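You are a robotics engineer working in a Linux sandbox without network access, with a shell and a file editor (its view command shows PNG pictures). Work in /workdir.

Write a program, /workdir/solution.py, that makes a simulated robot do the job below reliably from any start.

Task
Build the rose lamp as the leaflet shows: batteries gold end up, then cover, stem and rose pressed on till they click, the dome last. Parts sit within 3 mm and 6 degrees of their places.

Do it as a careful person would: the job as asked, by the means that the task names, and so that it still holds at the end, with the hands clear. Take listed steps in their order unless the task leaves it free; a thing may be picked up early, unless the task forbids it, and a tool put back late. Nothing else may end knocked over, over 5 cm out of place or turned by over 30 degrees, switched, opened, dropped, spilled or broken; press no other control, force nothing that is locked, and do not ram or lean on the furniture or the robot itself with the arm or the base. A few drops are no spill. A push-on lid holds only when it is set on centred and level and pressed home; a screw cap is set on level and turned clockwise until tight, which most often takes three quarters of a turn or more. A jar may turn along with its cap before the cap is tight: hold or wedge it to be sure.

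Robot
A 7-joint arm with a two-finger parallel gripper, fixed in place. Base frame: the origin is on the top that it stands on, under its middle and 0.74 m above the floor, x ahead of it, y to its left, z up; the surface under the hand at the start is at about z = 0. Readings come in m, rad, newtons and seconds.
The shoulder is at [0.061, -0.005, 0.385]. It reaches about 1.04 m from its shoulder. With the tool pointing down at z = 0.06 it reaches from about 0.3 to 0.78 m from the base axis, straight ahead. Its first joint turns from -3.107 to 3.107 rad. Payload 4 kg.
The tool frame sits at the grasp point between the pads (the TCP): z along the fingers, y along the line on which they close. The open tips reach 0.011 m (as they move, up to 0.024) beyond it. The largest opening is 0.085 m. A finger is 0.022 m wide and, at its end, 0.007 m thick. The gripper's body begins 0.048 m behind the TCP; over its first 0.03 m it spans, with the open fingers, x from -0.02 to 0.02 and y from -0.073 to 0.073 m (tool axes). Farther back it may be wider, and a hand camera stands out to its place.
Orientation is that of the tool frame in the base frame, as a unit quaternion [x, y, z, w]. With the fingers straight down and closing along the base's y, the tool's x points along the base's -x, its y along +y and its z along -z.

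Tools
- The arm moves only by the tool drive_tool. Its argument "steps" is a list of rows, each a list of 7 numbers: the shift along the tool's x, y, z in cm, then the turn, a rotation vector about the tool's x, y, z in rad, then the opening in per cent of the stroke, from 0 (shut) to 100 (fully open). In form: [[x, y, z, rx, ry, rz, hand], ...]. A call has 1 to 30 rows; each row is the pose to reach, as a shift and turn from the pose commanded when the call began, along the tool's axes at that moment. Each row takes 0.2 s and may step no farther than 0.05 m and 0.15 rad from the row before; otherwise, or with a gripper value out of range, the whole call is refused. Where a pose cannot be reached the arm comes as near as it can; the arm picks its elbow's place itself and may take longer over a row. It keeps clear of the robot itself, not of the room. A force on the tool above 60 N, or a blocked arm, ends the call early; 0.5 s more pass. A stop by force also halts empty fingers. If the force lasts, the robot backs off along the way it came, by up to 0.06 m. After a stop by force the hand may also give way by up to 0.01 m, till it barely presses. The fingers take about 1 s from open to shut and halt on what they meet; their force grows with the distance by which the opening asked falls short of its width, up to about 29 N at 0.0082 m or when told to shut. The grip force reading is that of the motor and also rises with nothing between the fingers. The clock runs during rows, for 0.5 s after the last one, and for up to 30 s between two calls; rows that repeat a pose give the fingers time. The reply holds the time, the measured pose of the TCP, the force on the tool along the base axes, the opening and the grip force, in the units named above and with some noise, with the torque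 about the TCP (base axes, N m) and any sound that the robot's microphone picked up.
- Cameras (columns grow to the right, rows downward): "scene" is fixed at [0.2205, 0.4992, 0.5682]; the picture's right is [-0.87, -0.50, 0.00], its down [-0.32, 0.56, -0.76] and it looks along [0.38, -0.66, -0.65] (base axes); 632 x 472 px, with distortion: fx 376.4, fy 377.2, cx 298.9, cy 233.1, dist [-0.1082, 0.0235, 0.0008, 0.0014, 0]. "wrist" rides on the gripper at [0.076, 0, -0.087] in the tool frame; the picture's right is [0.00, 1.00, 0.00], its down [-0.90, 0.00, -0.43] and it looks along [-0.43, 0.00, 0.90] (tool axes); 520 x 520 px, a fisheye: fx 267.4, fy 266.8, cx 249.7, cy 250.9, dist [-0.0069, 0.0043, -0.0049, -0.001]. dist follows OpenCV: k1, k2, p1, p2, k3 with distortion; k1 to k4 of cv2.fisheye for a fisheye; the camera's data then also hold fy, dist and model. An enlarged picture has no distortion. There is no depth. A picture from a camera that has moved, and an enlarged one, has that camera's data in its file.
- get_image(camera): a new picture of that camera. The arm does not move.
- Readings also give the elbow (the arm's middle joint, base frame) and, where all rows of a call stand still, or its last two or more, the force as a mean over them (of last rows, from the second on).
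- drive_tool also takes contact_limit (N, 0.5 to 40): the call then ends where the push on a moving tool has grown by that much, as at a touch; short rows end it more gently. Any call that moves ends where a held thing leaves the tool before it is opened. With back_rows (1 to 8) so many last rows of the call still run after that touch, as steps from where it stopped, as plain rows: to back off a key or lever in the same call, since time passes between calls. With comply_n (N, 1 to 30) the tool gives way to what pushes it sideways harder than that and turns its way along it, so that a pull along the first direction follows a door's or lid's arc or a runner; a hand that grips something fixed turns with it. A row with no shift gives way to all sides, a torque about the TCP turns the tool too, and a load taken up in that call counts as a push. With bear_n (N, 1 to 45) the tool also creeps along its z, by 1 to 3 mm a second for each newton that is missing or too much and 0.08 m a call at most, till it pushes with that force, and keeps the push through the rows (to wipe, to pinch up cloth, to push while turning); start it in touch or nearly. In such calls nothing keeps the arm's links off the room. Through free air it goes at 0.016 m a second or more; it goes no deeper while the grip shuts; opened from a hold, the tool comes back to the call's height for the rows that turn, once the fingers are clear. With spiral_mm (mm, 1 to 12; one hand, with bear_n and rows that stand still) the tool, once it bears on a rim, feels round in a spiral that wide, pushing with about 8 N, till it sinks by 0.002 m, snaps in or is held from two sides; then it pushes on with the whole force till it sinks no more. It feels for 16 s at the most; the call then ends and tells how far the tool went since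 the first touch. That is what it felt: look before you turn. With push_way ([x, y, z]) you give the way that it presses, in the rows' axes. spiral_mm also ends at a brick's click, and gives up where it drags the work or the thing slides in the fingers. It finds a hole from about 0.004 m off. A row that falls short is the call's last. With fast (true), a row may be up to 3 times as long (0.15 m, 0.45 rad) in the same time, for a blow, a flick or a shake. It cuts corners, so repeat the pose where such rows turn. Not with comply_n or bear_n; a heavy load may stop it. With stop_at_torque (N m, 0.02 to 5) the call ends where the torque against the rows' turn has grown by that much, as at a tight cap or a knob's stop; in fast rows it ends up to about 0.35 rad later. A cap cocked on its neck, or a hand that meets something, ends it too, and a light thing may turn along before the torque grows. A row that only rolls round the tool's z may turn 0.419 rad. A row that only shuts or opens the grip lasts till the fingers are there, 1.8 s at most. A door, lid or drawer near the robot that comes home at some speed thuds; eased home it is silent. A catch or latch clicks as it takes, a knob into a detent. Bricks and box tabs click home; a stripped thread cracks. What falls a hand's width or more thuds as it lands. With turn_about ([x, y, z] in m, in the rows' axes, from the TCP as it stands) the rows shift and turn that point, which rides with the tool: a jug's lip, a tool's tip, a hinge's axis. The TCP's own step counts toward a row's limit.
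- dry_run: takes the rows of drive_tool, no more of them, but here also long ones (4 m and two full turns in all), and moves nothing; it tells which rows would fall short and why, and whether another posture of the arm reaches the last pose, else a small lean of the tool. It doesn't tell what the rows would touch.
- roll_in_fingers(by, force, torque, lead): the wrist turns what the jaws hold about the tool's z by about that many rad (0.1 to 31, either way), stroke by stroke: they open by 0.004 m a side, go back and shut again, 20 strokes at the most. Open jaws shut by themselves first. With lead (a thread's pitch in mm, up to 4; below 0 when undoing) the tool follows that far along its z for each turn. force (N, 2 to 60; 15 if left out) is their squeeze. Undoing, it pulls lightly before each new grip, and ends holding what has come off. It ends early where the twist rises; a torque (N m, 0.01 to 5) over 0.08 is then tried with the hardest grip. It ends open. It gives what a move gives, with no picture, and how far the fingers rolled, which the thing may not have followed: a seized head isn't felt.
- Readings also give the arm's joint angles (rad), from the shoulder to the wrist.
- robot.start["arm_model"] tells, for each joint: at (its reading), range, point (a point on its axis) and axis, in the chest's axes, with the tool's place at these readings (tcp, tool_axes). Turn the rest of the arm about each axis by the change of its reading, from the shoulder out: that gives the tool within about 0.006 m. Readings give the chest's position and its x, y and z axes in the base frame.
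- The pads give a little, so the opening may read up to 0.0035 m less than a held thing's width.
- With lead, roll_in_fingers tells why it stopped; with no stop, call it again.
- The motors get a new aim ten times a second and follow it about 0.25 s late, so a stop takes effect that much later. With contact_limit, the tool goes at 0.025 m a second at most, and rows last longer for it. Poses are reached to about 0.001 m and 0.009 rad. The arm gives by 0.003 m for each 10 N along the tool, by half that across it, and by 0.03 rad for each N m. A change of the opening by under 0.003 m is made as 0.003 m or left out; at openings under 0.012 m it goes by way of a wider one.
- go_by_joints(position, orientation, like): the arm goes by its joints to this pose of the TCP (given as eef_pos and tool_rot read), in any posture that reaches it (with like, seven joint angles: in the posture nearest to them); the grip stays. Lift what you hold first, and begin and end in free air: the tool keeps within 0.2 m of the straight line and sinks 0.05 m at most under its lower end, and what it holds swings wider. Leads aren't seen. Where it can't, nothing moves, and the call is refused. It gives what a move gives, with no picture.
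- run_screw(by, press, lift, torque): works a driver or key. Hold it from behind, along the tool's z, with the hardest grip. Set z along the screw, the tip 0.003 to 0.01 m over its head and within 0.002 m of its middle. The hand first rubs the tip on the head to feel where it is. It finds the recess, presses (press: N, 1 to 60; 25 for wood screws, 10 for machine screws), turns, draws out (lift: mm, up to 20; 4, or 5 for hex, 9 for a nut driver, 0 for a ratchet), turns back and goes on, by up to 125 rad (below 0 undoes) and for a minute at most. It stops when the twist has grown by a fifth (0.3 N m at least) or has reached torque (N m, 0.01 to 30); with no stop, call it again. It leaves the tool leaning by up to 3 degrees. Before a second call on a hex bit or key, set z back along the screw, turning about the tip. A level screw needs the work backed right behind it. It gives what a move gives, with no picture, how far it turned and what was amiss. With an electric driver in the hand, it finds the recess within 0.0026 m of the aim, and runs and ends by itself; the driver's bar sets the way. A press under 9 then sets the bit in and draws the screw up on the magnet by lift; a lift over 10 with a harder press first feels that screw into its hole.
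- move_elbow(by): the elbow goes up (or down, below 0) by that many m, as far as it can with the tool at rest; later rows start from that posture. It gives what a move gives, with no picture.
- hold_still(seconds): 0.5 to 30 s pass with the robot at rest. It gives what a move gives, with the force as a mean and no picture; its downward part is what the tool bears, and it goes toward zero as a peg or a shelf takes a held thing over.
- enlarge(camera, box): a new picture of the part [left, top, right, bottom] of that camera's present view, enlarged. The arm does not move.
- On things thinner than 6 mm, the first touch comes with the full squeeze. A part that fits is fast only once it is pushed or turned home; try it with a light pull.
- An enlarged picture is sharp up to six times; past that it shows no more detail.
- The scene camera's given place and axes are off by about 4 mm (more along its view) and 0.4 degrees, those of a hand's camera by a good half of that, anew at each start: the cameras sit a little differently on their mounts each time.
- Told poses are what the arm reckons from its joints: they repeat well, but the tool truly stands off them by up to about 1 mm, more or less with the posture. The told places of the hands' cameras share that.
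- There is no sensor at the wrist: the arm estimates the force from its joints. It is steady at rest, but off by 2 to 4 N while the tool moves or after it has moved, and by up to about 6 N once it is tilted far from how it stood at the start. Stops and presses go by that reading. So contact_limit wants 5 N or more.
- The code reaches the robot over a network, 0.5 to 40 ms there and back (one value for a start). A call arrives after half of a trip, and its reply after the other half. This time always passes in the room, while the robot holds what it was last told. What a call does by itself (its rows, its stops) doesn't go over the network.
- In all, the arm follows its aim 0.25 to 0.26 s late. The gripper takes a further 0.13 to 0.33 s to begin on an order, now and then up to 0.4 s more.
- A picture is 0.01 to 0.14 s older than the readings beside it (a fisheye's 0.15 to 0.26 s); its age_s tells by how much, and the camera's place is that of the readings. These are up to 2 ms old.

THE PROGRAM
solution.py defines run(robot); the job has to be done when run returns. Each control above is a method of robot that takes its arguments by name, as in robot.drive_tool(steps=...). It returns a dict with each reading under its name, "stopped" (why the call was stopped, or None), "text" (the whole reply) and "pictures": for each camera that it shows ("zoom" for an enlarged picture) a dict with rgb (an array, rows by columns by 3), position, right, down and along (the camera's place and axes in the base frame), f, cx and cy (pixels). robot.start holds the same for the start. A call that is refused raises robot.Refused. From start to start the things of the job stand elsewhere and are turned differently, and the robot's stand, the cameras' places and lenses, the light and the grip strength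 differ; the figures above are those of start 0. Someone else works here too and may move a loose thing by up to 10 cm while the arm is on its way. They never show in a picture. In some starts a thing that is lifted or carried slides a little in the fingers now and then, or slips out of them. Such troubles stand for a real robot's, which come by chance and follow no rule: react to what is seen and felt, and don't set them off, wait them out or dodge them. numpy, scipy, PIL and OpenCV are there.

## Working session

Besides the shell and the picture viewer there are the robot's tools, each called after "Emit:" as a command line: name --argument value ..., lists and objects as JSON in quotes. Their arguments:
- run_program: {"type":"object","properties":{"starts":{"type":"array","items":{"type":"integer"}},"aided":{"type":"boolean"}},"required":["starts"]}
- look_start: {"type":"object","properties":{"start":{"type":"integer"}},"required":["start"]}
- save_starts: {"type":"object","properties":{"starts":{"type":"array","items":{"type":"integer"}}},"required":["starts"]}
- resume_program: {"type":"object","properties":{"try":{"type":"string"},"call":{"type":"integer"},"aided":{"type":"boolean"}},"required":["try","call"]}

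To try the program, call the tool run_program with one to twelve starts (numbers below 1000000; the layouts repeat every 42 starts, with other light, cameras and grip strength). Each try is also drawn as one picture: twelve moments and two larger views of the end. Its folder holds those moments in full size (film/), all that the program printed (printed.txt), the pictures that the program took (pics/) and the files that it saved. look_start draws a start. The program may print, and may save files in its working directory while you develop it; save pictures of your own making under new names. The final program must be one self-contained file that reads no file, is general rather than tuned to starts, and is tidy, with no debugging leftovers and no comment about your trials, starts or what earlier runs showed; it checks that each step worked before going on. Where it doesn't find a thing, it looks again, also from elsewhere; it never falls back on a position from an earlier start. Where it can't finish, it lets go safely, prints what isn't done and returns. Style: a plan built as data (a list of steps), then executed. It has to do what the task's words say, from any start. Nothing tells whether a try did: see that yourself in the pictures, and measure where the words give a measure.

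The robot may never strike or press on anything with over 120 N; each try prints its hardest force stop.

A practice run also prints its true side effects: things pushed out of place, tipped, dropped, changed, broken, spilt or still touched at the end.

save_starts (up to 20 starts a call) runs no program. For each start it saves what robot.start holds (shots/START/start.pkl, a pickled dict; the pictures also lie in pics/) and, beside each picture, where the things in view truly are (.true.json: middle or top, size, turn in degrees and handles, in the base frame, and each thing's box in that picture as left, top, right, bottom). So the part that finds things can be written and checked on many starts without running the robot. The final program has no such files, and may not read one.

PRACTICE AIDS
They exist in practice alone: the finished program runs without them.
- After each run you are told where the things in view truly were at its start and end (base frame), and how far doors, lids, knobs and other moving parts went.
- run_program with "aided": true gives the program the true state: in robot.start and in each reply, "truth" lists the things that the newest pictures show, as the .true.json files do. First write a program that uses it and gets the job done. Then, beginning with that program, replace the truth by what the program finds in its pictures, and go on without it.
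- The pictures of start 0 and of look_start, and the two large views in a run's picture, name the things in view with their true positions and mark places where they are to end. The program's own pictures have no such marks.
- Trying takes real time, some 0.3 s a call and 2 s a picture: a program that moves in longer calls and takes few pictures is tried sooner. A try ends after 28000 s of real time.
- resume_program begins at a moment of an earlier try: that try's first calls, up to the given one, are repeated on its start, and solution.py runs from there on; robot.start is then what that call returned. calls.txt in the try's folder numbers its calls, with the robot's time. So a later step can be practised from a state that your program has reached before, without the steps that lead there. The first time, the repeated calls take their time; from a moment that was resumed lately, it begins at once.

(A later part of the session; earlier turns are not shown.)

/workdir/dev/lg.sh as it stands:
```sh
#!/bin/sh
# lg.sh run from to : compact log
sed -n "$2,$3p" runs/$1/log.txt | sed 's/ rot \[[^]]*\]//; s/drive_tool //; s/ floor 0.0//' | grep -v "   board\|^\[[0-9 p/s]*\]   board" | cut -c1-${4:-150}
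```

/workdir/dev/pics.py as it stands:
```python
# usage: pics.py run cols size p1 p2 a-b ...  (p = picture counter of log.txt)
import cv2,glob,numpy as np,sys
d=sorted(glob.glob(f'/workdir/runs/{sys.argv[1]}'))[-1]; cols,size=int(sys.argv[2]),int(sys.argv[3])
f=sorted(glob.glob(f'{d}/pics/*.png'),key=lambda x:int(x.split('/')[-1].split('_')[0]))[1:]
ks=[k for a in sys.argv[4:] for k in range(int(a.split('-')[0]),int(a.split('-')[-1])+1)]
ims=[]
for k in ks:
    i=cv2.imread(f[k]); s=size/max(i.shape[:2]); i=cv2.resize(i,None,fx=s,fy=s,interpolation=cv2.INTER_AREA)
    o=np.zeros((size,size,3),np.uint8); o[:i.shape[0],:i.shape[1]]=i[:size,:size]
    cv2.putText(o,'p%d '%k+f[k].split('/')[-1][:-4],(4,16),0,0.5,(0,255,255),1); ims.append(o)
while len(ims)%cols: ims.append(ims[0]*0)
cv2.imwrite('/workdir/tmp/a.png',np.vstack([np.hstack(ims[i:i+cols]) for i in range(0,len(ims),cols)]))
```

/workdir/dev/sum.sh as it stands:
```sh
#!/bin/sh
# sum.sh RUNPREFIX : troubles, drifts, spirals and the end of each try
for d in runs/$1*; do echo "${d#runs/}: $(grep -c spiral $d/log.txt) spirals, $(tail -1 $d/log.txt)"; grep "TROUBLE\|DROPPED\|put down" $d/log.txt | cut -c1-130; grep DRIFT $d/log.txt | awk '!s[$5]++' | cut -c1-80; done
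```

Emit:
run_program --starts '[17,27,29,30,1,2,20,42,45,50,65,70]' --aided true

```text
start 17: the program ran to its end; ended at 701 s after 423 calls; force stops 0; side effects: none; picture: runs/021_start17/film.png
truly, at the start (base frame, m): lamp base middle [0.237, 0.337, 0.02], turned 71.0 degrees; battery middle [-0.075, 0.579, 0.025], turned 114.0 degrees; battery middle [0.066, 0.558, 0.025], turned 118.0 degrees; battery middle [0.337, 0.687, 0.025], turned 158.0 degrees; leaf pick middle [0.25, 0.605, 0.042], turned -90.0 degrees; leaf pick middle [0.25, 0.545, 0.042], turned -90.0 degrees; lamp dome middle [0.263, 0.13, 0.072], turned -120.0 degrees; battery cover middle [0.32, 0.5, 0.037], turned -90.0 degrees; light stem middle [0.293, 0.683, 0.006], turned 84.0 degrees; lamp rose middle [0.201, 0.663, 0.02], turned -107.0 degrees; rose lamp leaflet middle [0.484, 0.46, 0.133], turned -89.0 degrees
truly, at the end (base frame, m): lamp base middle [0.237, 0.337, 0.02], turned 71.0 degrees; leaf pick middle [0.25, 0.605, 0.042], turned -90.0 degrees; leaf pick middle [0.25, 0.545, 0.042], turned -90.0 degrees; lamp dome middle [0.263, 0.13, 0.072], turned -120.0 degrees; battery cover middle [0.237, 0.337, 0.053], turned -56.0 degrees; light stem middle [0.237, 0.337, 0.082], turned -35.0 degrees; lamp rose middle [0.201, 0.663, 0.02], turned -107.0 degrees; rose lamp leaflet middle [0.484, 0.46, 0.133], turned -89.0 degrees; lamp parts board middle [0.22, 0.545, 0.009], turned -90.0 degrees
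press the stem on: the stem can't be seen from anywhere
press the stem on: the stem can't be seen from anywhere
Stopped: the arm was stopped: stopped in row 5: the arm was blocked (upper arm on something outside); the commanded pose is now the measured one. Not done: press the stem on; push leaf 1 into its slot; push leaf 2 into its slot; press the rose on; set the dome over it all.
The hand could not get clear: the arm was stopped: stopped in row 2: the arm was blocked (upper arm on something outside); the commanded pose is now the measured one.

start 27: the program ran to its end; ended at 968 s after 629 calls; force stops 0; side effects: none; picture: runs/021_start27/film.png
truly, at the start (base frame, m): lamp base middle [0.317, 0.156, 0.02], turned -112.0 degrees; battery middle [0.549, 0.443, 0.025], turned 8.0 degrees; battery middle [0.454, 0.404, 0.025], turned -123.0 degrees; battery middle [0.624, 0.453, 0.025], turned 164.0 degrees; leaf pick middle [0.64, 0.286, 0.042], turned -135.0 degrees; leaf pick middle [0.598, 0.244, 0.042], turned -135.0 degrees; lamp dome middle [0.365, -0.032, 0.072], turned -57.0 degrees; battery cover middle [0.615, 0.163, 0.037], turned -135.0 degrees; light stem middle [0.387, 0.388, 0.006], turned 39.0 degrees; lamp rose middle [0.55, 0.218, 0.038], turned -137.0 degrees; lamp parts board middle [0.576, 0.265, 0.009], turned -135.0 degrees
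truly, at the end (base frame, m): lamp base middle [0.317, 0.156, 0.02], turned -112.0 degrees; leaf pick middle [0.303, 0.12, 0.058], turned 68.0 degrees; leaf pick middle [0.332, 0.191, 0.058], turned -112.0 degrees; lamp dome middle [0.318, 0.156, 0.099], turned -37.0 degrees; battery cover middle [0.317, 0.156, 0.053], turned -52.0 degrees; light stem middle [0.317, 0.156, 0.082], turned 152.0 degrees; lamp rose middle [0.317, 0.156, 0.113], turned -132.0 degrees; lamp parts board middle [0.576, 0.265, 0.009], turned -135.0 degrees; rose lamp leaflet middle [0.716, 0.035, 0.133], turned -134.0 degrees

start 29: the program ran to its end; ended at 979 s after 641 calls; force stops 0; side effects: none; picture: runs/021_start29/film.png
truly, at the start (base frame, m): lamp base middle [0.283, 0.201, 0.02], turned -2.0 degrees; battery middle [0.38, 0.463, 0.025], turned -55.0 degrees; battery middle [0.445, 0.424, 0.025], turned 70.0 degrees; battery middle [0.428, 0.343, 0.029], turned -135.0 degrees; leaf pick middle [0.605, 0.322, 0.042], turned -135.0 degrees; leaf pick middle [0.562, 0.279, 0.042], turned -135.0 degrees; lamp dome middle [0.333, -0.084, 0.072], turned 42.0 degrees; battery cover middle [0.58, 0.198, 0.037], turned -135.0 degrees; light stem middle [0.481, 0.297, 0.029], turned -135.0 degrees; lamp rose middle [0.583, 0.481, 0.02], turned -78.0 degrees; rose lamp leaflet middle [0.657, 0.042, 0.133], turned -135.0 degrees; lamp parts board middle [0.541, 0.3, 0.009], turned -135.0 degrees
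truly, at the end (base frame, m): lamp base middle [0.283, 0.201, 0.02], turned -2.0 degrees; leaf pick middle [0.322, 0.2, 0.058], turned 178.0 degrees; leaf pick middle [0.245, 0.203, 0.058], turned -2.0 degrees; lamp dome middle [0.284, 0.201, 0.099], turned 53.0 degrees; battery cover middle [0.283, 0.201, 0.053], turned -177.0 degrees; lamp rose middle [0.283, 0.201, 0.113], turned 68.0 degrees; lamp parts board middle [0.541, 0.3, 0.009], turned -135.0 degrees; rose lamp leaflet middle [0.657, 0.042, 0.133], turned -135.0 degrees

start 30: the program ran to its end; ended at 1030 s after 658 calls; force stops 0; side effects: none; picture: runs/021_start30/film.png
truly, at the start (base frame, m): lamp base middle [0.267, 0.191, 0.02], turned 26.0 degrees; battery middle [0.555, 0.476, 0.025], turned -101.0 degrees; battery middle [0.423, 0.429, 0.025], turned 73.0 degrees; battery middle [0.428, 0.343, 0.029], turned -135.0 degrees; leaf pick middle [0.605, 0.322, 0.042], turned -135.0 degrees; leaf pick middle [0.562, 0.279, 0.042], turned -135.0 degrees; lamp dome middle [0.369, 0.015, 0.072], turned -162.0 degrees; battery cover middle [0.58, 0.198, 0.037], turned -135.0 degrees; light stem middle [0.702, 0.357, 0.006], turned 112.0 degrees; lamp rose middle [0.62, 0.411, 0.02], turned 21.0 degrees; lamp parts board middle [0.541, 0.3, 0.009], turned -135.0 degrees; rose lamp leaflet middle [0.661, 0.039, 0.133], turned -135.0 degrees
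truly, at the end (base frame, m): lamp base middle [0.267, 0.191, 0.02], turned 26.0 degrees; leaf pick middle [0.302, 0.208, 0.058], turned -154.0 degrees; leaf pick middle [0.233, 0.174, 0.058], turned 26.0 degrees; lamp dome middle [0.267, 0.192, 0.099], turned -114.0 degrees; battery cover middle [0.267, 0.191, 0.053], turned -54.0 degrees; light stem middle [0.267, 0.191, 0.082], turned 61.0 degrees; lamp rose middle [0.267, 0.191, 0.113], turned -121.0 degrees; lamp parts board middle [0.541, 0.3, 0.009], turned -135.0 degrees; rose lamp leaflet middle [0.661, 0.039, 0.133], turned -135.0 degrees

start 1: the program ran to its end; ended at 925 s after 612 calls; force stops 0; side effects: none; picture: runs/021_start1/film.png
truly, at the start (base frame, m): lamp base middle [0.342, 0.183, 0.02], turned -21.0 degrees; battery middle [0.509, 0.471, 0.025], turned 132.0 degrees; battery middle [0.503, 0.342, 0.029], turned -137.0 degrees; battery middle [0.463, 0.304, 0.029], turned -137.0 degrees; leaf pick middle [0.639, 0.276, 0.042], turned -137.0 degrees; leaf pick middle [0.595, 0.235, 0.042], turned -137.0 degrees; lamp dome middle [0.36, -0.036, 0.072], turned 57.0 degrees; battery cover middle [0.609, 0.153, 0.037], turned -137.0 degrees; light stem middle [0.514, 0.256, 0.029], turned -137.0 degrees; lamp rose middle [0.679, 0.352, 0.02], turned -141.0 degrees
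truly, at the end (base frame, m): lamp base middle [0.342, 0.184, 0.02], turned -21.0 degrees; leaf pick middle [0.378, 0.17, 0.058], turned 158.0 degrees; leaf pick middle [0.306, 0.198, 0.058], turned -21.0 degrees; lamp dome middle [0.343, 0.184, 0.099], turned 106.0 degrees; battery cover middle [0.342, 0.184, 0.053], turned -137.0 degrees; lamp rose middle [0.342, 0.184, 0.113], turned 11.0 degrees; lamp parts board middle [0.574, 0.257, 0.009], turned -137.0 degrees; rose lamp leaflet middle [0.693, 0.007, 0.133], turned -135.0 degrees

start 2: the program ran to its end; ended at 879 s after 573 calls; force stops 0; side effects: none; picture: runs/021_start2/film.png
truly, at the start (base frame, m): lamp base middle [0.488, 0.075, 0.02], turned 148.0 degrees; battery middle [0.636, 0.383, 0.025], turned -24.0 degrees; battery middle [0.516, 0.362, 0.025], turned 16.0 degrees; battery middle [0.708, 0.346, 0.025], turned 110.0 degrees; leaf pick middle [0.711, 0.216, 0.042], turned -135.0 degrees; leaf pick middle [0.668, 0.173, 0.042], turned -135.0 degrees; lamp dome middle [0.434, -0.127, 0.072], turned -106.0 degrees; battery cover middle [0.686, 0.092, 0.037], turned -135.0 degrees; light stem middle [0.587, 0.191, 0.029], turned -135.0 degrees; lamp rose middle [0.749, 0.166, 0.038], turned -130.0 degrees; lamp parts board middle [0.647, 0.194, 0.009], turned -135.0 degrees; rose lamp leaflet middle [0.763, -0.064, 0.133], turned -135.0 degrees
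truly, at the end (base frame, m): lamp base middle [0.489, 0.075, 0.02], turned 148.0 degrees; leaf pick middle [0.521, 0.055, 0.058], turned 148.0 degrees; leaf pick middle [0.456, 0.095, 0.058], turned 149.0 degrees; lamp dome middle [0.488, 0.075, 0.099], turned -80.0 degrees; battery cover middle [0.489, 0.075, 0.053], turned 144.0 degrees; light stem middle [0.489, 0.075, 0.082], turned -150.0 degrees; lamp rose middle [0.489, 0.075, 0.113], turned 89.0 degrees; lamp parts board middle [0.647, 0.194, 0.009], turned -135.0 degrees; rose lamp leaflet middle [0.763, -0.064, 0.133], turned -135.0 degrees

start 20: the program ran to its end; ended at 1103 s after 702 calls; force stops 0; side effects: none; picture: runs/021_start20/film.png
truly, at the start (base frame, m): lamp base middle [0.384, 0.068, 0.02], turned 18.0 degrees; battery middle [0.59, 0.358, 0.025], turned 165.0 degrees; battery middle [0.61, 0.328, 0.025], turned 55.0 degrees; battery middle [0.654, 0.327, 0.025], turned 143.0 degrees; leaf pick middle [0.64, 0.216, 0.042], turned -135.0 degrees; leaf pick middle [0.598, 0.173, 0.042], turned -135.0 degrees; lamp dome middle [0.369, -0.18, 0.072], turned -59.0 degrees; battery cover middle [0.615, 0.092, 0.037], turned -135.0 degrees; light stem middle [0.684, 0.255, 0.006], turned -48.0 degrees; lamp rose middle [0.721, 0.224, 0.02], turned -19.0 degrees; lamp parts board middle [0.576, 0.194, 0.009], turned -135.0 degrees
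truly, at the end (base frame, m): lamp base middle [0.385, 0.068, 0.02], turned 19.0 degrees; leaf pick middle [0.421, 0.081, 0.058], turned -162.0 degrees; leaf pick middle [0.348, 0.056, 0.058], turned -161.0 degrees; lamp dome middle [0.384, 0.069, 0.099], turned -11.0 degrees; battery cover middle [0.385, 0.068, 0.053], turned -107.0 degrees; light stem middle [0.385, 0.068, 0.082], turned 65.0 degrees; lamp rose middle [0.385, 0.068, 0.113], turned 115.0 degrees; lamp parts board middle [0.576, 0.194, 0.009], turned -135.0 degrees; rose lamp leaflet middle [0.693, -0.064, 0.133], turned -135.0 degrees

start 42: the program ran to its end; ended at 1068 s after 694 calls; force stops 0; side effects: none; picture: runs/021_start42/film.png
truly, at the start (base frame, m): lamp base middle [0.442, -0.002, 0.02], turned 150.0 degrees; battery middle [0.492, 0.315, 0.025], turned -40.0 degrees; battery middle [0.52, 0.385, 0.025], turned 146.0 degrees; battery middle [0.499, 0.201, 0.029], turned -135.0 degrees; leaf pick middle [0.675, 0.18, 0.042], turned -135.0 degrees; leaf pick middle [0.633, 0.138, 0.042], turned -135.0 degrees; lamp dome middle [0.411, -0.201, 0.072], turned 63.0 degrees; battery cover middle [0.651, 0.056, 0.037], turned -135.0 degrees; light stem middle [0.751, 0.221, 0.006], turned -19.0 degrees; lamp rose middle [0.745, 0.139, 0.038], turned 5.0 degrees; lamp parts board middle [0.612, 0.159, 0.009], turned -135.0 degrees
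truly, at the end (base frame, m): lamp base middle [0.442, -0.002, 0.02], turned 150.0 degrees; leaf pick middle [0.409, 0.017, 0.058], turned 151.0 degrees; leaf pick middle [0.476, -0.021, 0.058], turned -30.0 degrees; lamp dome middle [0.443, -0.003, 0.099], turned 94.0 degrees; battery cover middle [0.442, -0.002, 0.053], turned 175.0 degrees; lamp rose middle [0.442, -0.002, 0.113], turned -138.0 degrees; lamp parts board middle [0.611, 0.158, 0.009], turned -135.0 degrees; rose lamp leaflet middle [0.728, -0.099, 0.133], turned -135.0 degrees

start 45: the program ran to its end; ended at 988 s after 632 calls; force stops 0; side effects: none; picture: runs/021_start45/film.png
truly, at the start (base frame, m): lamp base middle [0.463, 0.155, 0.02], turned -140.0 degrees; battery middle [0.57, 0.433, 0.025], turned 169.0 degrees; battery middle [0.482, 0.438, 0.025], turned -138.0 degrees; battery middle [0.72, 0.371, 0.025], turned 76.0 degrees; leaf pick middle [0.711, 0.286, 0.042], turned -135.0 degrees; leaf pick middle [0.668, 0.244, 0.042], turned -135.0 degrees; lamp dome middle [0.342, -0.043, 0.072], turned -155.0 degrees; battery cover middle [0.686, 0.162, 0.037], turned -135.0 degrees; light stem middle [0.789, 0.316, 0.006], turned 127.0 degrees; lamp rose middle [0.626, 0.21, 0.038], turned 70.0 degrees
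truly, at the end (base frame, m): lamp base middle [0.463, 0.155, 0.02], turned -140.0 degrees; leaf pick middle [0.433, 0.13, 0.058], turned 40.0 degrees; leaf pick middle [0.493, 0.18, 0.058], turned 41.0 degrees; lamp dome middle [0.462, 0.155, 0.099], turned -127.0 degrees; battery cover middle [0.463, 0.155, 0.053], turned 136.0 degrees; light stem middle [0.463, 0.155, 0.082], turned 128.0 degrees; lamp rose middle [0.463, 0.155, 0.113], turned 13.0 degrees; lamp parts board middle [0.647, 0.265, 0.009], turned -135.0 degrees; rose lamp leaflet middle [0.75, -0.01, 0.133], turned -135.0 degrees

start 50: the program ran to its end; ended at 952 s after 649 calls; force stops 0; side effects: none; picture: runs/021_start50/film.png
truly, at the start (base frame, m): lamp base middle [0.335, 0.173, 0.02], turned 4.0 degrees; battery middle [0.599, 0.414, 0.025], turned 151.0 degrees; battery middle [0.412, 0.43, 0.025], turned -96.0 degrees; battery middle [0.447, 0.352, 0.025], turned 88.0 degrees; leaf pick middle [0.64, 0.286, 0.042], turned -135.0 degrees; leaf pick middle [0.598, 0.244, 0.042], turned -135.0 degrees; lamp dome middle [0.401, -0.036, 0.072], turned -125.0 degrees; battery cover middle [0.615, 0.163, 0.037], turned -135.0 degrees; light stem middle [0.516, 0.262, 0.029], turned -135.0 degrees; lamp rose middle [0.574, 0.467, 0.02], turned -168.0 degrees; rose lamp leaflet middle [0.693, 0.007, 0.133], turned -135.0 degrees; lamp parts board middle [0.576, 0.265, 0.009], turned -135.0 degrees
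truly, at the end (base frame, m): lamp base middle [0.335, 0.173, 0.02], turned 4.0 degrees; leaf pick middle [0.373, 0.176, 0.058], turned -176.0 degrees; leaf pick middle [0.297, 0.171, 0.058], turned 4.0 degrees; lamp dome middle [0.334, 0.174, 0.099], turned -97.0 degrees; battery cover middle [0.335, 0.173, 0.053], turned -149.0 degrees; light stem middle [0.335, 0.173, 0.082], turned -138.0 degrees; lamp rose middle [0.334, 0.173, 0.113], turned -106.0 degrees; lamp parts board middle [0.576, 0.265, 0.009], turned -135.0 degrees; rose lamp leaflet middle [0.693, 0.007, 0.133], turned -135.0 degrees
stand battery 3 in its well, gold end up: a part is no longer where it was

start 65: the program ran to its end; ended at 751 s after 511 calls; force stops 3, the hardest at 60 N; side effects: rl leaf1 is still touched; picture: runs/021_start65/film.png
truly, at the start (base frame, m): lamp base middle [0.464, 0.015, 0.02], turned 39.0 degrees; battery middle [0.666, 0.283, 0.025], turned -126.0 degrees; battery middle [0.624, 0.338, 0.025], turned 41.0 degrees; battery middle [0.789, 0.212, 0.025], turned -95.0 degrees; leaf pick middle [0.675, 0.18, 0.042], turned -135.0 degrees; leaf pick middle [0.633, 0.138, 0.042], turned -135.0 degrees; lamp dome middle [0.345, -0.129, 0.072], turned -19.0 degrees; battery cover middle [0.651, 0.056, 0.037], turned -135.0 degrees; light stem middle [0.449, 0.317, 0.006], turned 46.0 degrees; lamp rose middle [0.812, 0.19, 0.02], turned -60.0 degrees; lamp parts board middle [0.612, 0.159, 0.009], turned -135.0 degrees
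truly, at the end (base frame, m): lamp base middle [0.464, 0.015, 0.02], turned 39.0 degrees; leaf pick middle [0.675, 0.18, 0.042], turned -135.0 degrees; leaf pick middle [0.445, -0.398, 0.254], turned -51.0 degrees; lamp dome middle [0.345, -0.129, 0.072], turned -19.0 degrees; battery cover middle [0.464, 0.015, 0.053], turned 170.0 degrees; light stem middle [0.464, 0.015, 0.082], turned 72.0 degrees; lamp rose middle [0.812, 0.19, 0.02], turned -60.0 degrees
d: stopped in row 2: the arm was blocked; the commanded pose is now the measured one
push leaf 1 into its slot: the arm was stopped: stopped in row 2: the arm was blocked (forearm on something outside); the commanded pose is now the measured one
push leaf 1 into its slot: the arm was stopped: stopped in row 2: the arm was blocked; the commanded pose is now the measured one
push leaf 1 into its slot: the arm was stopped: stopped in row 2: the arm was blocked; the commanded pose is now the measured one
push leaf 1 into its slot: the arm was stopped: stopped in row 2: the force on the tool passed its limit at 60 N (the readings are from after the stop); the commanded pose is now the measured one
push leaf 1 into its slot: the arm was stopped: stopped in row 2: the arm was blocked (forearm on something outside); the commanded pose is now the measured one
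push leaf 1 into its slot: the arm was stopped: stopped in row 2: the arm was blocked (forearm on something outside); the commanded pose is now the measured one
push leaf 1 into its slot: the arm was stopped: stopped in row 2: the arm was blocked; the commanded pose is now the measured one
push leaf 1 into its slot: the arm was stopped: stopped in row 2: the arm was blocked; the commanded pose is now the measured one
push leaf 1 into its slot: the arm was stopped: stopped in row 2: the force on the tool passed its limit at 60 N (the readings are from after the stop); the commanded pose is now the measured one
push leaf 1 into its slot: the arm was stopped: stopped in row 1: the arm was blocked; the commanded pose is now the measured one
push leaf 1 into its slot: the arm was stopped: stopped in row 1: the arm was blocked; the commanded pose is now the measured one
push leaf 1 into its slot: the arm was stopped: stopped in row 1: the arm was blocked (forearm on something outside); the commanded pose is now the measured one
push leaf 1 into its slot: the arm was stopped: stopped in row 1: the force on the tool passed its limit at 60 N (the readings are from after the stop); the commanded pose is now the measured one
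push leaf 1 into its slot: the arm was stopped: stopped in row 1: the arm was blocked; the commanded pose is now the measured one
Stopped: it failed too often. Not done: push leaf 1 into its slot; push leaf 2 into its slot; press the rose on; set the dome over it all.
The hand could not get clear: the arm was stopped: stopped in row 1: the arm was blocked; the commanded pose is now the measured one.

start 70: the program ran to its end; ended at 1062 s after 674 calls; force stops 0; side effects: none; picture: runs/021_start70/film.png
truly, at the start (base frame, m): lamp base middle [0.433, 0.186, 0.02], turned -4.0 degrees; battery middle [0.493, 0.426, 0.025], turned 131.0 degrees; battery middle [0.515, 0.47, 0.025], turned -15.0 degrees; battery middle [0.534, 0.307, 0.029], turned -135.0 degrees; leaf pick middle [0.711, 0.286, 0.042], turned -135.0 degrees; leaf pick middle [0.668, 0.244, 0.042], turned -135.0 degrees; lamp dome middle [0.453, -0.105, 0.072], turned -83.0 degrees; battery cover middle [0.686, 0.162, 0.037], turned -135.0 degrees; light stem middle [0.844, 0.265, 0.006], turned -123.0 degrees; lamp rose middle [0.712, 0.409, 0.02], turned 158.0 degrees; rose lamp leaflet middle [0.763, 0.007, 0.133], turned -135.0 degrees
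truly, at the end (base frame, m): lamp base middle [0.434, 0.186, 0.02], turned -3.0 degrees; leaf pick middle [0.472, 0.184, 0.058], turned 176.0 degrees; leaf pick middle [0.395, 0.188, 0.058], turned 177.0 degrees; lamp dome middle [0.435, 0.186, 0.099], turned -53.0 degrees; battery cover middle [0.434, 0.186, 0.053], turned 141.0 degrees; light stem middle [0.434, 0.186, 0.082], turned -37.0 degrees; lamp rose middle [0.434, 0.186, 0.114], turned -60.0 degrees; lamp parts board middle [0.647, 0.265, 0.009], turned -135.0 degrees; rose lamp leaflet middle [0.764, 0.007, 0.133], turned -135.0 degrees
```

```bash
cd /workdir && dev/sum.sh 021 | cut -c1-150 | awk '!s[substr($0,index($0,"]"))]++'; echo; tail -22 runs/021_start17/log.txt | cut -c1-190
```

```text
021_start1: 1 spirals, [612 p140 925/938s] end stray 0.082 shelf 0.084
021_start17: 0 spirals, [423 p88 701/848s] end stray 0.070 shelf 0.043
[344 p76 521/577s]   put down c0.5 lean 10 roll -0 ease 0.11 op 28 [-31.  510.9   6. ] [0.5 0.9 0. ]
[418 p88 634/765s] TROUBLE the stem can't be seen from anywhere
021_start2: 0 spirals, [573 p131 879/894s] end stray 0.073 shelf 0.104
021_start20: 0 spirals, [702 p159 1103/1069s] end stray 0.072 shelf 0.083
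[377 p90 606/680s]   put down c0.3 lean 30 roll -0 ease 0.75 op 28 [449.1 459.    6. ] [-0.9  0.5  0. ]
021_start27: 0 spirals, [629 p143 968/952s] end stray 0.076 shelf 0.095
021_start29: 2 spirals, [641 p143 978/968s] end stray 0.080 shelf 0.085
021_start30: 0 spirals, [658 p147 1030/1040s] end stray 0.073 shelf 0.085
[327 p74 513/585s]   put down c0.1 lean 0 roll 0 ease 0.57 op 28 [290.9 541.    6. ] [ 0.9 -0.5  0. ]
021_start42: 0 spirals, [694 p154 1068/1063s] end stray 0.078 shelf 0.102
[354 p79 542/612s]   put down c0.2 lean 10 roll 0 ease 0.77 op 28 [509.  429.1   6. ] [ 0.5 -0.9  0. ]
021_start45: 0 spirals, [632 p145 988/1004s] end stray 0.072 shelf 0.118
[329 p76 521/560s]   put down c0.0 lean 5 roll -0 ease 0.79 op 60 [449.1 459.    6. ] [-0.9  0.5  0. ]
021_start50: 1 spirals, [649 p149 952/955s] end stray 0.071 shelf 0.091
[178 p41 270/310s] TROUBLE a part is no longer where it was
021_start65: 0 spirals, [511 p112 751/810s] end stray 0.072 shelf 0.104
[430 p104 654/714s] TROUBLE the leaf has slid in the fingers
[458 p112 684/755s]   put down c2.5 lean 75 roll -0 ease 0.34 op 18 [ 399.7 -412.9    4.6] [-0.8 -0.5  0.3]
[475 p112 703/769s] TROUBLE the arm was stopped: stopped in row 2: the arm was blocked (forearm on something outside); the command
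[478 p112 707/772s] TROUBLE the arm was stopped: stopped in row 2: the arm was blocked; the commanded pose is now the measured one
[488 p112 721/784s] TROUBLE the arm was stopped: stopped in row 2: the force on the tool passed its limit at 60 N (the readings ar
[500 p112 737/797s] TROUBLE the arm was stopped: stopped in row 1: the arm was blocked; the commanded pose is now the measured one
[504 p112 742/802s] TROUBLE the arm was stopped: stopped in row 1: the arm was blocked (forearm on something outside); the command
[507 p112 746/805s] TROUBLE the arm was stopped: stopped in row 1: the force on the tool passed its limit at 60 N (the readings ar
021_start70: 1 spirals, [674 p154 1062/1058s] end stray 0.079 shelf 0.095
[352 p82 560/622s]   put down c0.3 lean 30 roll -0 ease 0.88 op 28 [449.1 369.    6. ] [-0.9  0.5  0. ]
[639 p146 1014/1019s]    DRIFT dome [2.4 0.5 1.2] 0

[333 p75 495/527s]   measure stem True floor 0.0 share 0.73 err[-0.8 -0.4 -0. ] tilt 90/91 yaw 84/84.0 
[333 p75 495/550s]   pick stem w12 c0.1 lean 10 roll -0 ease 0.59 op 28 to [-31.  510.9   6. ]
[344 p76 521/562s]   picked: last look share 0.65 moved [-0.   0.3 -0. ] rot [-0.  0.  0.] op 11.9 g 42.1
[344 p76 521/577s]   put down c0.5 lean 10 roll -0 ease 0.11 op 28 [-31.  510.9   6. ] [0.5 0.9 0. ]
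[347 p77 530/586s]    hold share 0.78 best 0.79 moved [-0.6  0.2  1.3] rot [-0.   0.5  0. ] err[-0.9 -0.2 -1.2] tilt 90/91 yaw 60/26.0
[365 p81 561/610s]   board 4 share 0.69 moved [-0.3  0.1 -0. ] rot [ 0.  -0.   0.1]
[375 p83 575/623s]   measure stem True floor 0.0 share 0.76 err[-0.5 -0.4 -0. ] tilt 90/91 yaw 60/-23.0 
[375 p83 575/624s]   pick stem w12 c0.4 lean 30 roll -0 ease 0.34 op 28 to [237.5 337.3  60. ]
[388 p84 596/636s]   picked: last look share 0.71 moved [ 0.1  0.  -0. ] rot [-0.  0.  0.] op 11.5 g 42.9
[388 p84 596/636s]   insert c1.1 lean 60 roll -0 ease 0.65 op 28
[403 p85 614/655s]    hold share 0.64 best 0.64 moved [-0.7 -0.1  1.1] rot [ 0.   0.3 -0.1] err[-0.1  0.3 -0.4] tilt 0/1 yaw 138/-36.0
[405 p86 615/658s]    base share 0.55 moved [-0.1 -0.1  0. ] rot [-0.   0.  -0.4] err[0.4 0.2 0. ] tilt 0/0 yaw 70/71.0
[408 p87 619/664s]    hold share 0.67 best 0.77 moved [-0.3  0.4 -0. ] rot [-0.1  0.2  0.2] err[-0.5  1.  -0.1] tilt 1/1 yaw 139/-35.0
[410 p88 620/668s]    base share 0.53 moved [-0.2 -0.1  0. ] rot [-0.   0.  -0.1] err[0.3 0.1 0. ] tilt 0/0 yaw 70/71.0
[415 p88 628/674s]       drive_tool {'contact_limit': 9} p [254.8 322.2  97.9] F [0.3, 1.3, 0.6] op 11.5  touch 
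[416 p88 630/676s]       drive_tool {'bear_n': 14} p [254.8 322.4  93.3] F [1.7, -3.4, 14.3] op 11.5  snap
[416 p88 630/676s]   inserted True left [ 0.1  0.5 -0.5] F [1.7, -3.4, 14.3]
[418 p88 634/765s] TROUBLE the stem can't be seen from anywhere
[420 p88 667/838s] TROUBLE the stem can't be seen from anywhere
[422 p88 700/847s]       drive_tool {} p [252.  321.  204.1] F [-0.2, 1.3, -0.5] op 16.6  the arm was blocked (upper arm on something outside) 
[423 p88 701/848s]       drive_tool {} p [249.2 319.7 206. ] F [-0.3, 0.6, 0.2] op 16.6  the arm was blocked (upper arm on something outside) 
[423 p88 701/848s] end stray 0.070 shelf 0.043
```

```bash
cd /workdir && grep -n "STEP push leaf 1" runs/021_start65/log.txt; n=$(grep -n "STEP push leaf 1" runs/021_start65/log.txt | cut -d: -f1); dev/lg.sh 021_start65 $((n-14)) $((n+16)) 190; tail -25 runs/021_start17/calls.txt | cut -c1-200
```

```text
80:[381 p92 577/632s] STEP push leaf 1 into its slot
[318 p78 487/540s] STEP press the stem on
[336 p84 510/569s]   measure stem True share 0.78 err[-0.1  0.1  0. ] tilt 90/91 yaw 46/46.0 
[336 p84 510/570s]   pick stem w12 c0.3 lean 30 roll -0 ease 0.56 op 28 to [464.3  14.9  60. ]
[347 p85 530/582s]   picked: last look share 0.86 moved [ 0.1 -0.1  0. ] op 11.7 g 26.0
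[347 p85 530/582s]   insert c1.2 lean 60 roll 0 ease 0.29 op 28
[354 p86 542/593s]    hold share 0.70 best 0.70 moved [ 0.6 -0.4  0.1] err[ 0.3 -0.3  0.8] tilt 0/0 yaw -107/72.0
[356 p87 543/597s]    base share 1.00 moved [-0.6 -1.4  0. ] err[-0.3 -1.4  0. ] tilt 0/0 yaw 39/39.0
[359 p88 546/604s]    hold share 0.79 best 0.81 moved [-0.5 -0.1 -0.4] err[-0.2  0.1  0.2] tilt 1/1 yaw -108/71.0
[361 p89 548/607s]    base share 1.00 moved [0.2 0.6 0. ] err[-0.1 -0.8  0. ] tilt 0/0 yaw 39/39.0
[366 p89 555/613s]       {'contact_limit': 9} p [470.3  35.1  99.6] F [2.0, 2.2, -4.1] op 11.7  touch 
[367 p89 558/615s]       {'bear_n': 14} p [470.8  35.7  94.6] F [0.1, 5.2, 14.1] op 11.7  snap
[367 p89 558/615s]   inserted True left [ 0.6  0.4 -0.3] F [0.1, 5.2, 14.1]
[381 p92 577/632s]   seated 0.7 0.1 0.6 shares 0.49 0.49 err[ 0.5 -0.4  0.1] tilt 1/1 yaw 40/72.0
[381 p92 577/632s] STEP push leaf 1 into its slot
[402 p97 609/663s]   measure dome True share 0.43 err[ 0.9  0.8 -0.5] tilt 0/0 yaw 0/-19.0 
[409 p99 625/681s]   measure leaf True18 share 0.68 err[ 0.3 -0.1 -0. ] tilt 0/0 yaw 45/-135.0 
[409 p99 625/681s]   pick leaf w2 c0.2 lean 20 roll -0 ease 0.70 op 18 to [435.5  -8.9  22. ]
[420 p100 643/693s]   picked: last look share 0.69 moved [-0.  -0.1 -0. ] op 2.0 g 19.3
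[420 p100 643/693s]   insert c0.2 lean 20 roll -0 ease 0.64 op 18
[423 p101 648/702s]    hold share 0.60 best 0.66 moved [-0.6 -0.5 -0.3] err[0.1 1.  0.5] tilt 0/0 yaw 40/-140.0
[425 p102 649/705s]    base share 0.74 moved [-0.8 -0.   0. ] err[-0.   0.1  0. ] tilt 0/0 yaw 39/39.0
[428 p103 653/710s]    hold share 0.35 best 0.66 moved [-11.2   0.2   8.8] err[-3.2  5.3 -4.9] tilt 12/0 yaw 40/-140.0
[430 p104 654/714s] TROUBLE the leaf has slid in the fingers
[432 p104 657/716s]   insert c0.1 lean 8 roll -0 ease 0.38 op 18
[435 p105 660/722s]    hold share 0.20 best 0.41 moved [11.4  0.  -8.5] err[ 0.4  0.4 -0.1] tilt 12/12 yaw 39/-141.0
[437 p106 662/725s] TROUBLE the leaf has slid in the fingers
[439 p106 665/729s]   insert c0.2 lean 20 roll 0 ease 0.63 op 18
[442 p107 667/733s]    hold share 0.65 best 0.69 moved [-0.3 -0.  -0.2] err[-0.2  0.5 -0.4] tilt 0/0 yaw 40/-140.0
[444 p108 669/736s]    base share 0.75 moved [-0.2  0.1  0. ] err[0.1 0.2 0. ] tilt 0/0 yaw 39/39.0
399 610.9 s drive_tool
400 611.9 s go_by_joints
401 613.0 s drive_tool
402 613.8 s drive_tool
403 613.8 s enlarge
404 615.2 s drive_tool
405 615.3 s enlarge
406 618.0 s drive_tool
407 618.7 s drive_tool
408 618.8 s enlarge
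409 620.1 s drive_tool
410 620.2 s enlarge
411 621.3 s drive_tool
412 622.2 s drive_tool
413 623.1 s drive_tool
414 624.1 s drive_tool
415 627.9 s drive_tool
416 630.4 s drive_tool
417 632.1 s drive_tool
418 633.7 s drive_tool
419 665.2 s hold_still
420 666.7 s drive_tool
421 698.2 s hold_still
422 700.0 s drive_tool
423 700.9 s drive_tool
```

View /workdir/runs/021_start65/film.png

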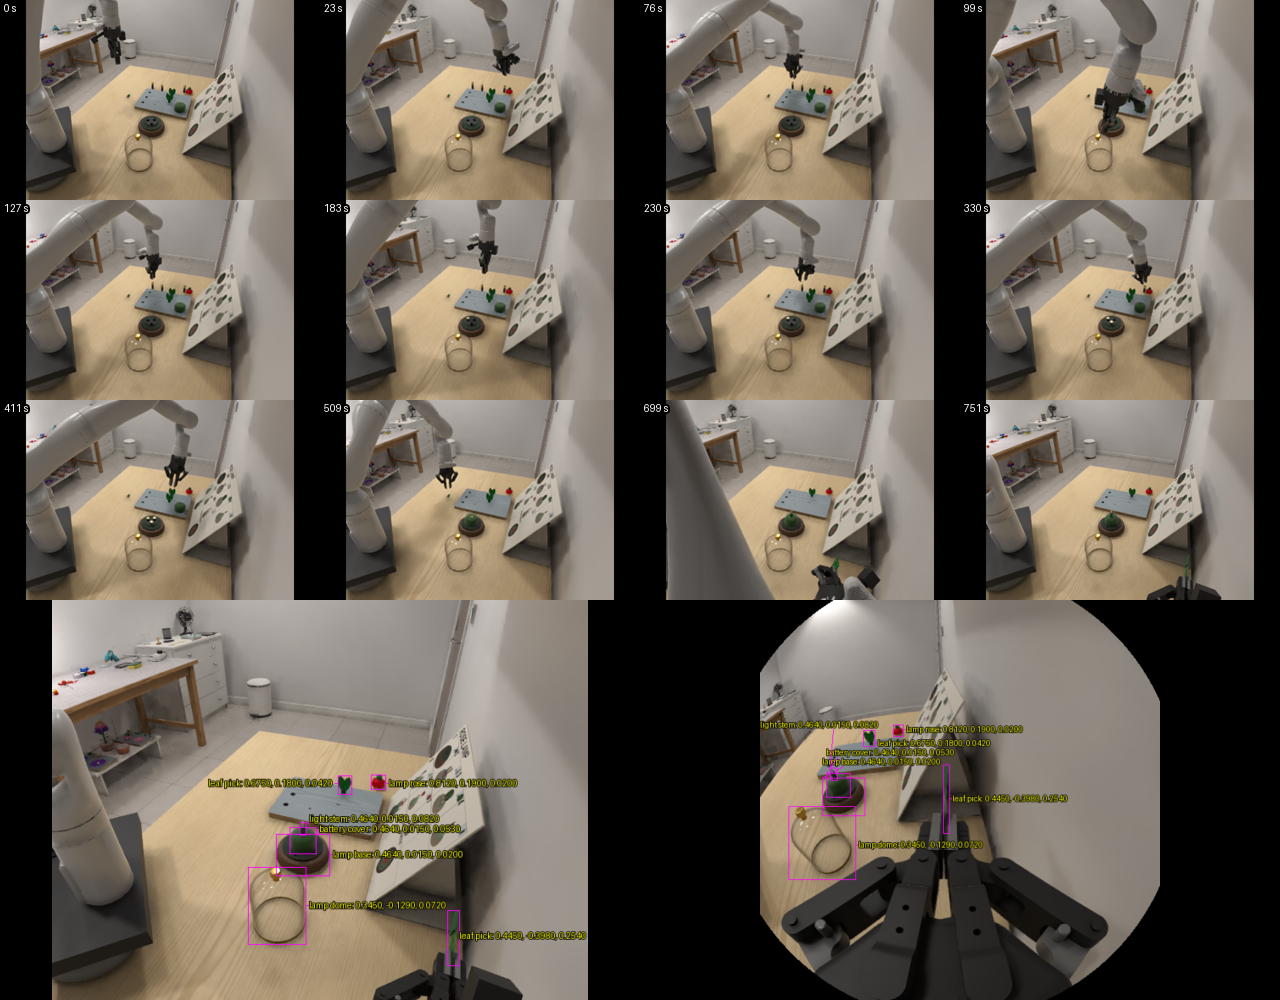

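```bash
cd /workdir && dev/lg.sh 021_start65 96 112 190; python3 dev/pics.py 021_start65 4 400 101-112
```

```text
[444 p108 669/736s]    base share 0.75 moved [-0.2  0.1  0. ] err[0.1 0.2 0. ] tilt 0/0 yaw 39/39.0
[447 p109 672/741s]    hold share 0.33 best 0.62 moved [-11.   -0.4   8.7] err[-3.8  6.1 -5.4] tilt 12/0 yaw 39/-141.0
[449 p110 674/743s] TROUBLE the leaf has slid in the fingers
[451 p110 677/745s]   insert c0.1 lean 8 roll -0 ease 0.38 op 18
[454 p111 680/750s]    hold share 0.26 best 0.61 moved [-13.9   0.1   6.5] err[ -7.8  10.3 -11.7] tilt 11/12 yaw 40/-140.0
[456 p112 681/752s] TROUBLE the leaf has slid in the fingers
[458 p112 684/755s]   put down c2.5 lean 75 roll -0 ease 0.34 op 18 [ 399.7 -412.9    4.6] [-0.8 -0.5  0.3]
[475 p112 703/769s]       {} p [ 375.8 -401.6  177.6] F [0.5, 1.0, -1.2] op 2.0  the arm was blocked (forearm on something outside) 
[475 p112 703/769s] TROUBLE the arm was stopped: stopped in row 2: the arm was blocked (forearm on something outside); the commanded pose is now the measured one
[477 p112 706/771s]   put down c2.5 lean 75 roll -0 ease 0.34 op 18 [ 399.7 -412.9    4.6] [-0.8 -0.5  0.3]
[478 p112 707/772s]       {} p [ 379.6 -403.4  213.5] F [5.1, -0.5, -1.2] op 2.0  the arm was blocked 
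[478 p112 707/772s] TROUBLE the arm was stopped: stopped in row 2: the arm was blocked; the commanded pose is now the measured one
[480 p112 710/775s]   put down c2.5 lean 75 roll -0 ease 0.34 op 18 [ 399.7 -412.9    4.6] [-0.8 -0.5  0.3]
[481 p112 712/776s]       {} p [ 383.  -404.9  248.2] F [0.4, -0.6, -2.0] op 2.0  the arm was blocked (forearm on something outside) 
[481 p112 712/776s] TROUBLE the arm was stopped: stopped in row 2: the arm was blocked (forearm on something outside); the commanded pose is now the measured one
[483 p112 715/779s]   put down c2.5 lean 75 roll -0 ease 0.34 op 18 [ 399.7 -412.9    4.6] [-0.8 -0.5  0.3]
[484 p112 716/780s]       {} p [ 383.8 -407.   285.7] F [-1.1, -0.5, -2.0] op 2.0  the arm was blocked 
```

View /workdir/tmp/a.png

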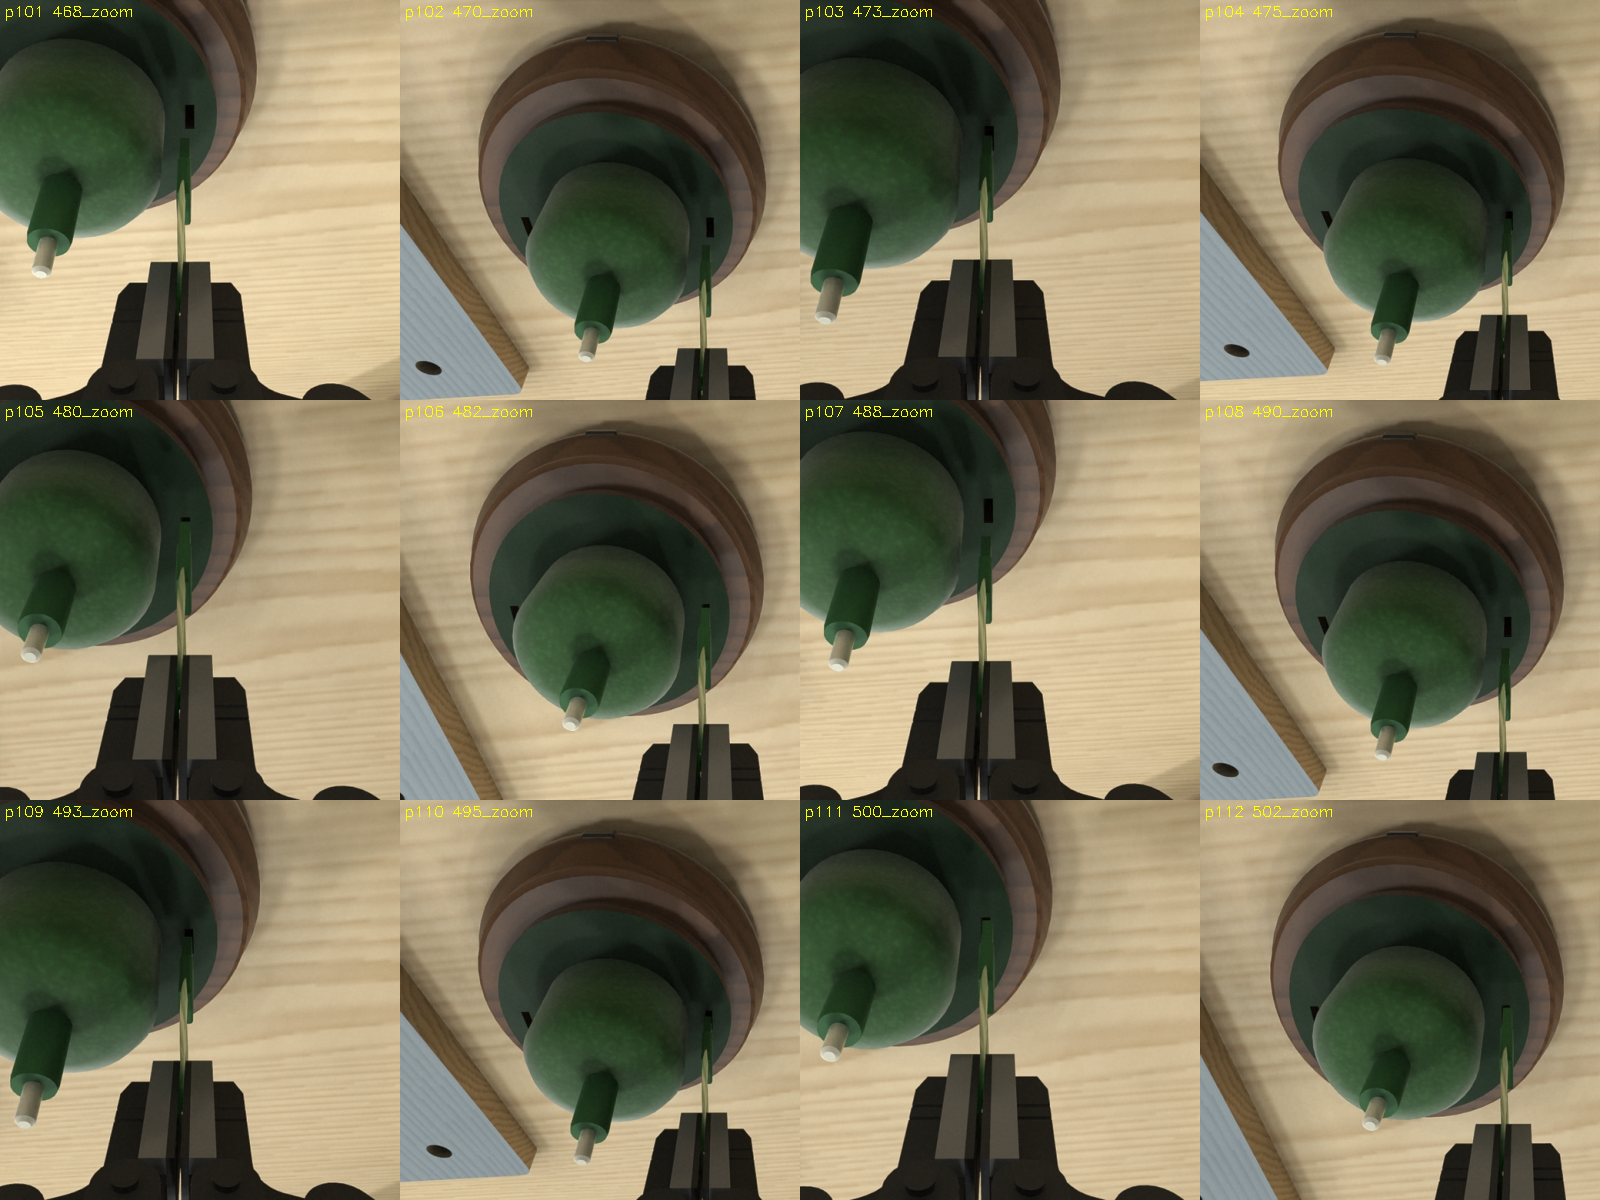

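```bash
cd /workdir && cat dev/rp.py dev/t_plan.py | head -80; ls runs/021_start65/pics | head -5; cat runs/021_start65/pics/000_scene.json | head -c 600
```

```text
from load import *
import time,re
g=src(); globals().update(g)
NAMES={'base':'lamp base','dome':'lamp dome','cover':'battery cover','rose':'lamp rose','leaf':'leaf pick','battery':'battery','stem':'light stem'}
class Run:
    def __init__(s,name):
        s.d=sorted(glob.glob(f'/workdir/runs/{name}'))[-1]; s.s=int(s.d.split('start')[1])
        s.f=sorted(glob.glob(f'{s.d}/pics/*.png'),key=lambda x:(int(x.split('/')[-1].split('_')[0]),x))[1:]
        s.mount=np.zeros(6); s.tint=None; s.tint=s.view(0).tint
    def data(s,k):
        j=json.load(open(s.f[k][:-4]+'.json')); j['rgb']=cv2.imread(s.f[k])[:,:,::-1].copy(); return j
    def view(s,k,op=0.016): return View(s.data(k),s.tint,s.mount,op)
    def whole(s,a,b): return [s.view(k) for k in range(a,min(b+1,len(s.f))) if 'wrist' in s.f[k]]
    def room(s):
        r=Room(Chain(start(s.s%42 if s.s%42<31 else 0))); vs=s.whole(1,3); r.table=find_table(vs); r.board=find_board(vs)[0]; r.leaflet=find_leaflet(vs,r.table,r.board)[0]; return r
def over(shape,pose,v,blockers=(),col=(0,255,255),im=None):
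    im=v.rgb.copy() if im is None else im
    local,n,i,o=shape.outline(v,pose,blockers)
    for p in v.pixels(pose.at(local)): cv2.circle(im,(int(round(p[0]*16)),int(round(p[1]*16))),14,col,-1,cv2.LINE_AA,4)
    return im
def crop(im,c,h):
    c=np.round(c).astype(int); return cv2.copyMakeBorder(im,h+600,h+600,h+600,h+600,0)[c[1]+600:c[1]+2*h+600,c[0]+600:c[0]+2*h+600]
from t_find import *
def world(s):
    d=start(s); t=truth(s); r=Room(Chain(d))
    c=np.array(t['battery cover'][0]['centre']); y=rad(t['leaf pick'][0]['yaw']); B=Pose([*(c-rot_z(y)@[0.045,0.1,0])[:2],0],rot_z(y))
    r.board=B; r.leaflet=B@Pose([0.1,0.167,0])
    l=B.inv().at(GRID); r.table=((l[...,1]>-0.43)&(l[...,1]<0.16)&(l[...,0]>-0.4)&(l[...,0]<0.45)).astype(np.uint8)
    for n,k in NAMES.items():
        for u in t.get(k,[]):
            th=Thing(n,ORIGIN); tilt=90 if 80<u['tilt']<100 else u['tilt']; R=rot_z(rad(u['yaw']))@rot_y(rad(tilt))
            th.pose=Pose(np.array(u['centre'])-R[:,2]*th.length/2,R)
            if tilt==0: th.pose.p[2]=u['foot_top_z'][0]
            r.things.append(th)
    return r
def desc(r,pl,m):
    out=''
    for P in (m.start,m.end):
        st=pl.stance(m.grasp,P); T=st.tool
        out+=' [c%.1f pitch %.0f ease %.2f op %.0f]'%(st.cost,-np.degrees(np.arctan2(-T.R[2,0],-T.R[2,2]))*-1,r.chain.ease(T),1000*(st.opening-m.grasp.width))
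    return 'w%.0f'%(1000*m.grasp.width)+out
if __name__=='__main__':
  SEATS=[('battery',w+UP*0.006) for w in WELLS]+[('cover',UP*0.034),('stem',UP*0.06)]+[('leaf',x+UP*0.022) for x in SLOTS]+[('rose',UP*0.093),('dome',UP*0.027)]
  for s in eval(sys.argv[1]):
    r=world(s); t0=time.time()
    for n,p in SEATS:
        if not r.loose(n): print(s,'no',n); continue
        seat=r.base.pose@Pose(p)
        th=min(r.loose(n),key=lambda t:getattr(Planner(r,t).move(t.pose,seat),'cost',99))
        for k in range(4):
            pl=Planner(r,th); m=pl.next_move(seat)
            if m is None: print(s,n,'NO MOVE'); break
            if m.cost>float(sys.argv[2]) or m.end is not seat or k: print(s,n,'r %.2f'%np.hypot(*th.pose.p[:2]),'%.2f'%m.cost,'seat' if m.end is seat else 'rest tilt %.0f'%np.degrees(angle_between(m.end.axis,UP)),desc(r,pl,m))
            th.pose=m.end
            if m.end is seat: break
        th.pose=seat; th.seat=Pose(p)
    if time.time()-t0>15: print(s,'time %.0f'%(time.time()-t0))
000_scene.json
000_scene.png
000_wrist.json
000_wrist.png
004_wrist.json
{"position": [0.2205, -0.4991, 0.5682], "right": [0.9019, -0.4319, 0.0], "down": [-0.2472, -0.5162, -0.82], "along": [0.3542, 0.7396, -0.5723], "f": 384.0, "cx": 298.9, "cy": 233.1, "fy": 384.7, "dist": [-0.1082, 0.0235, 0.0008, 0.0014, 0], "model": "radial", "age_s": 0.118}
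```

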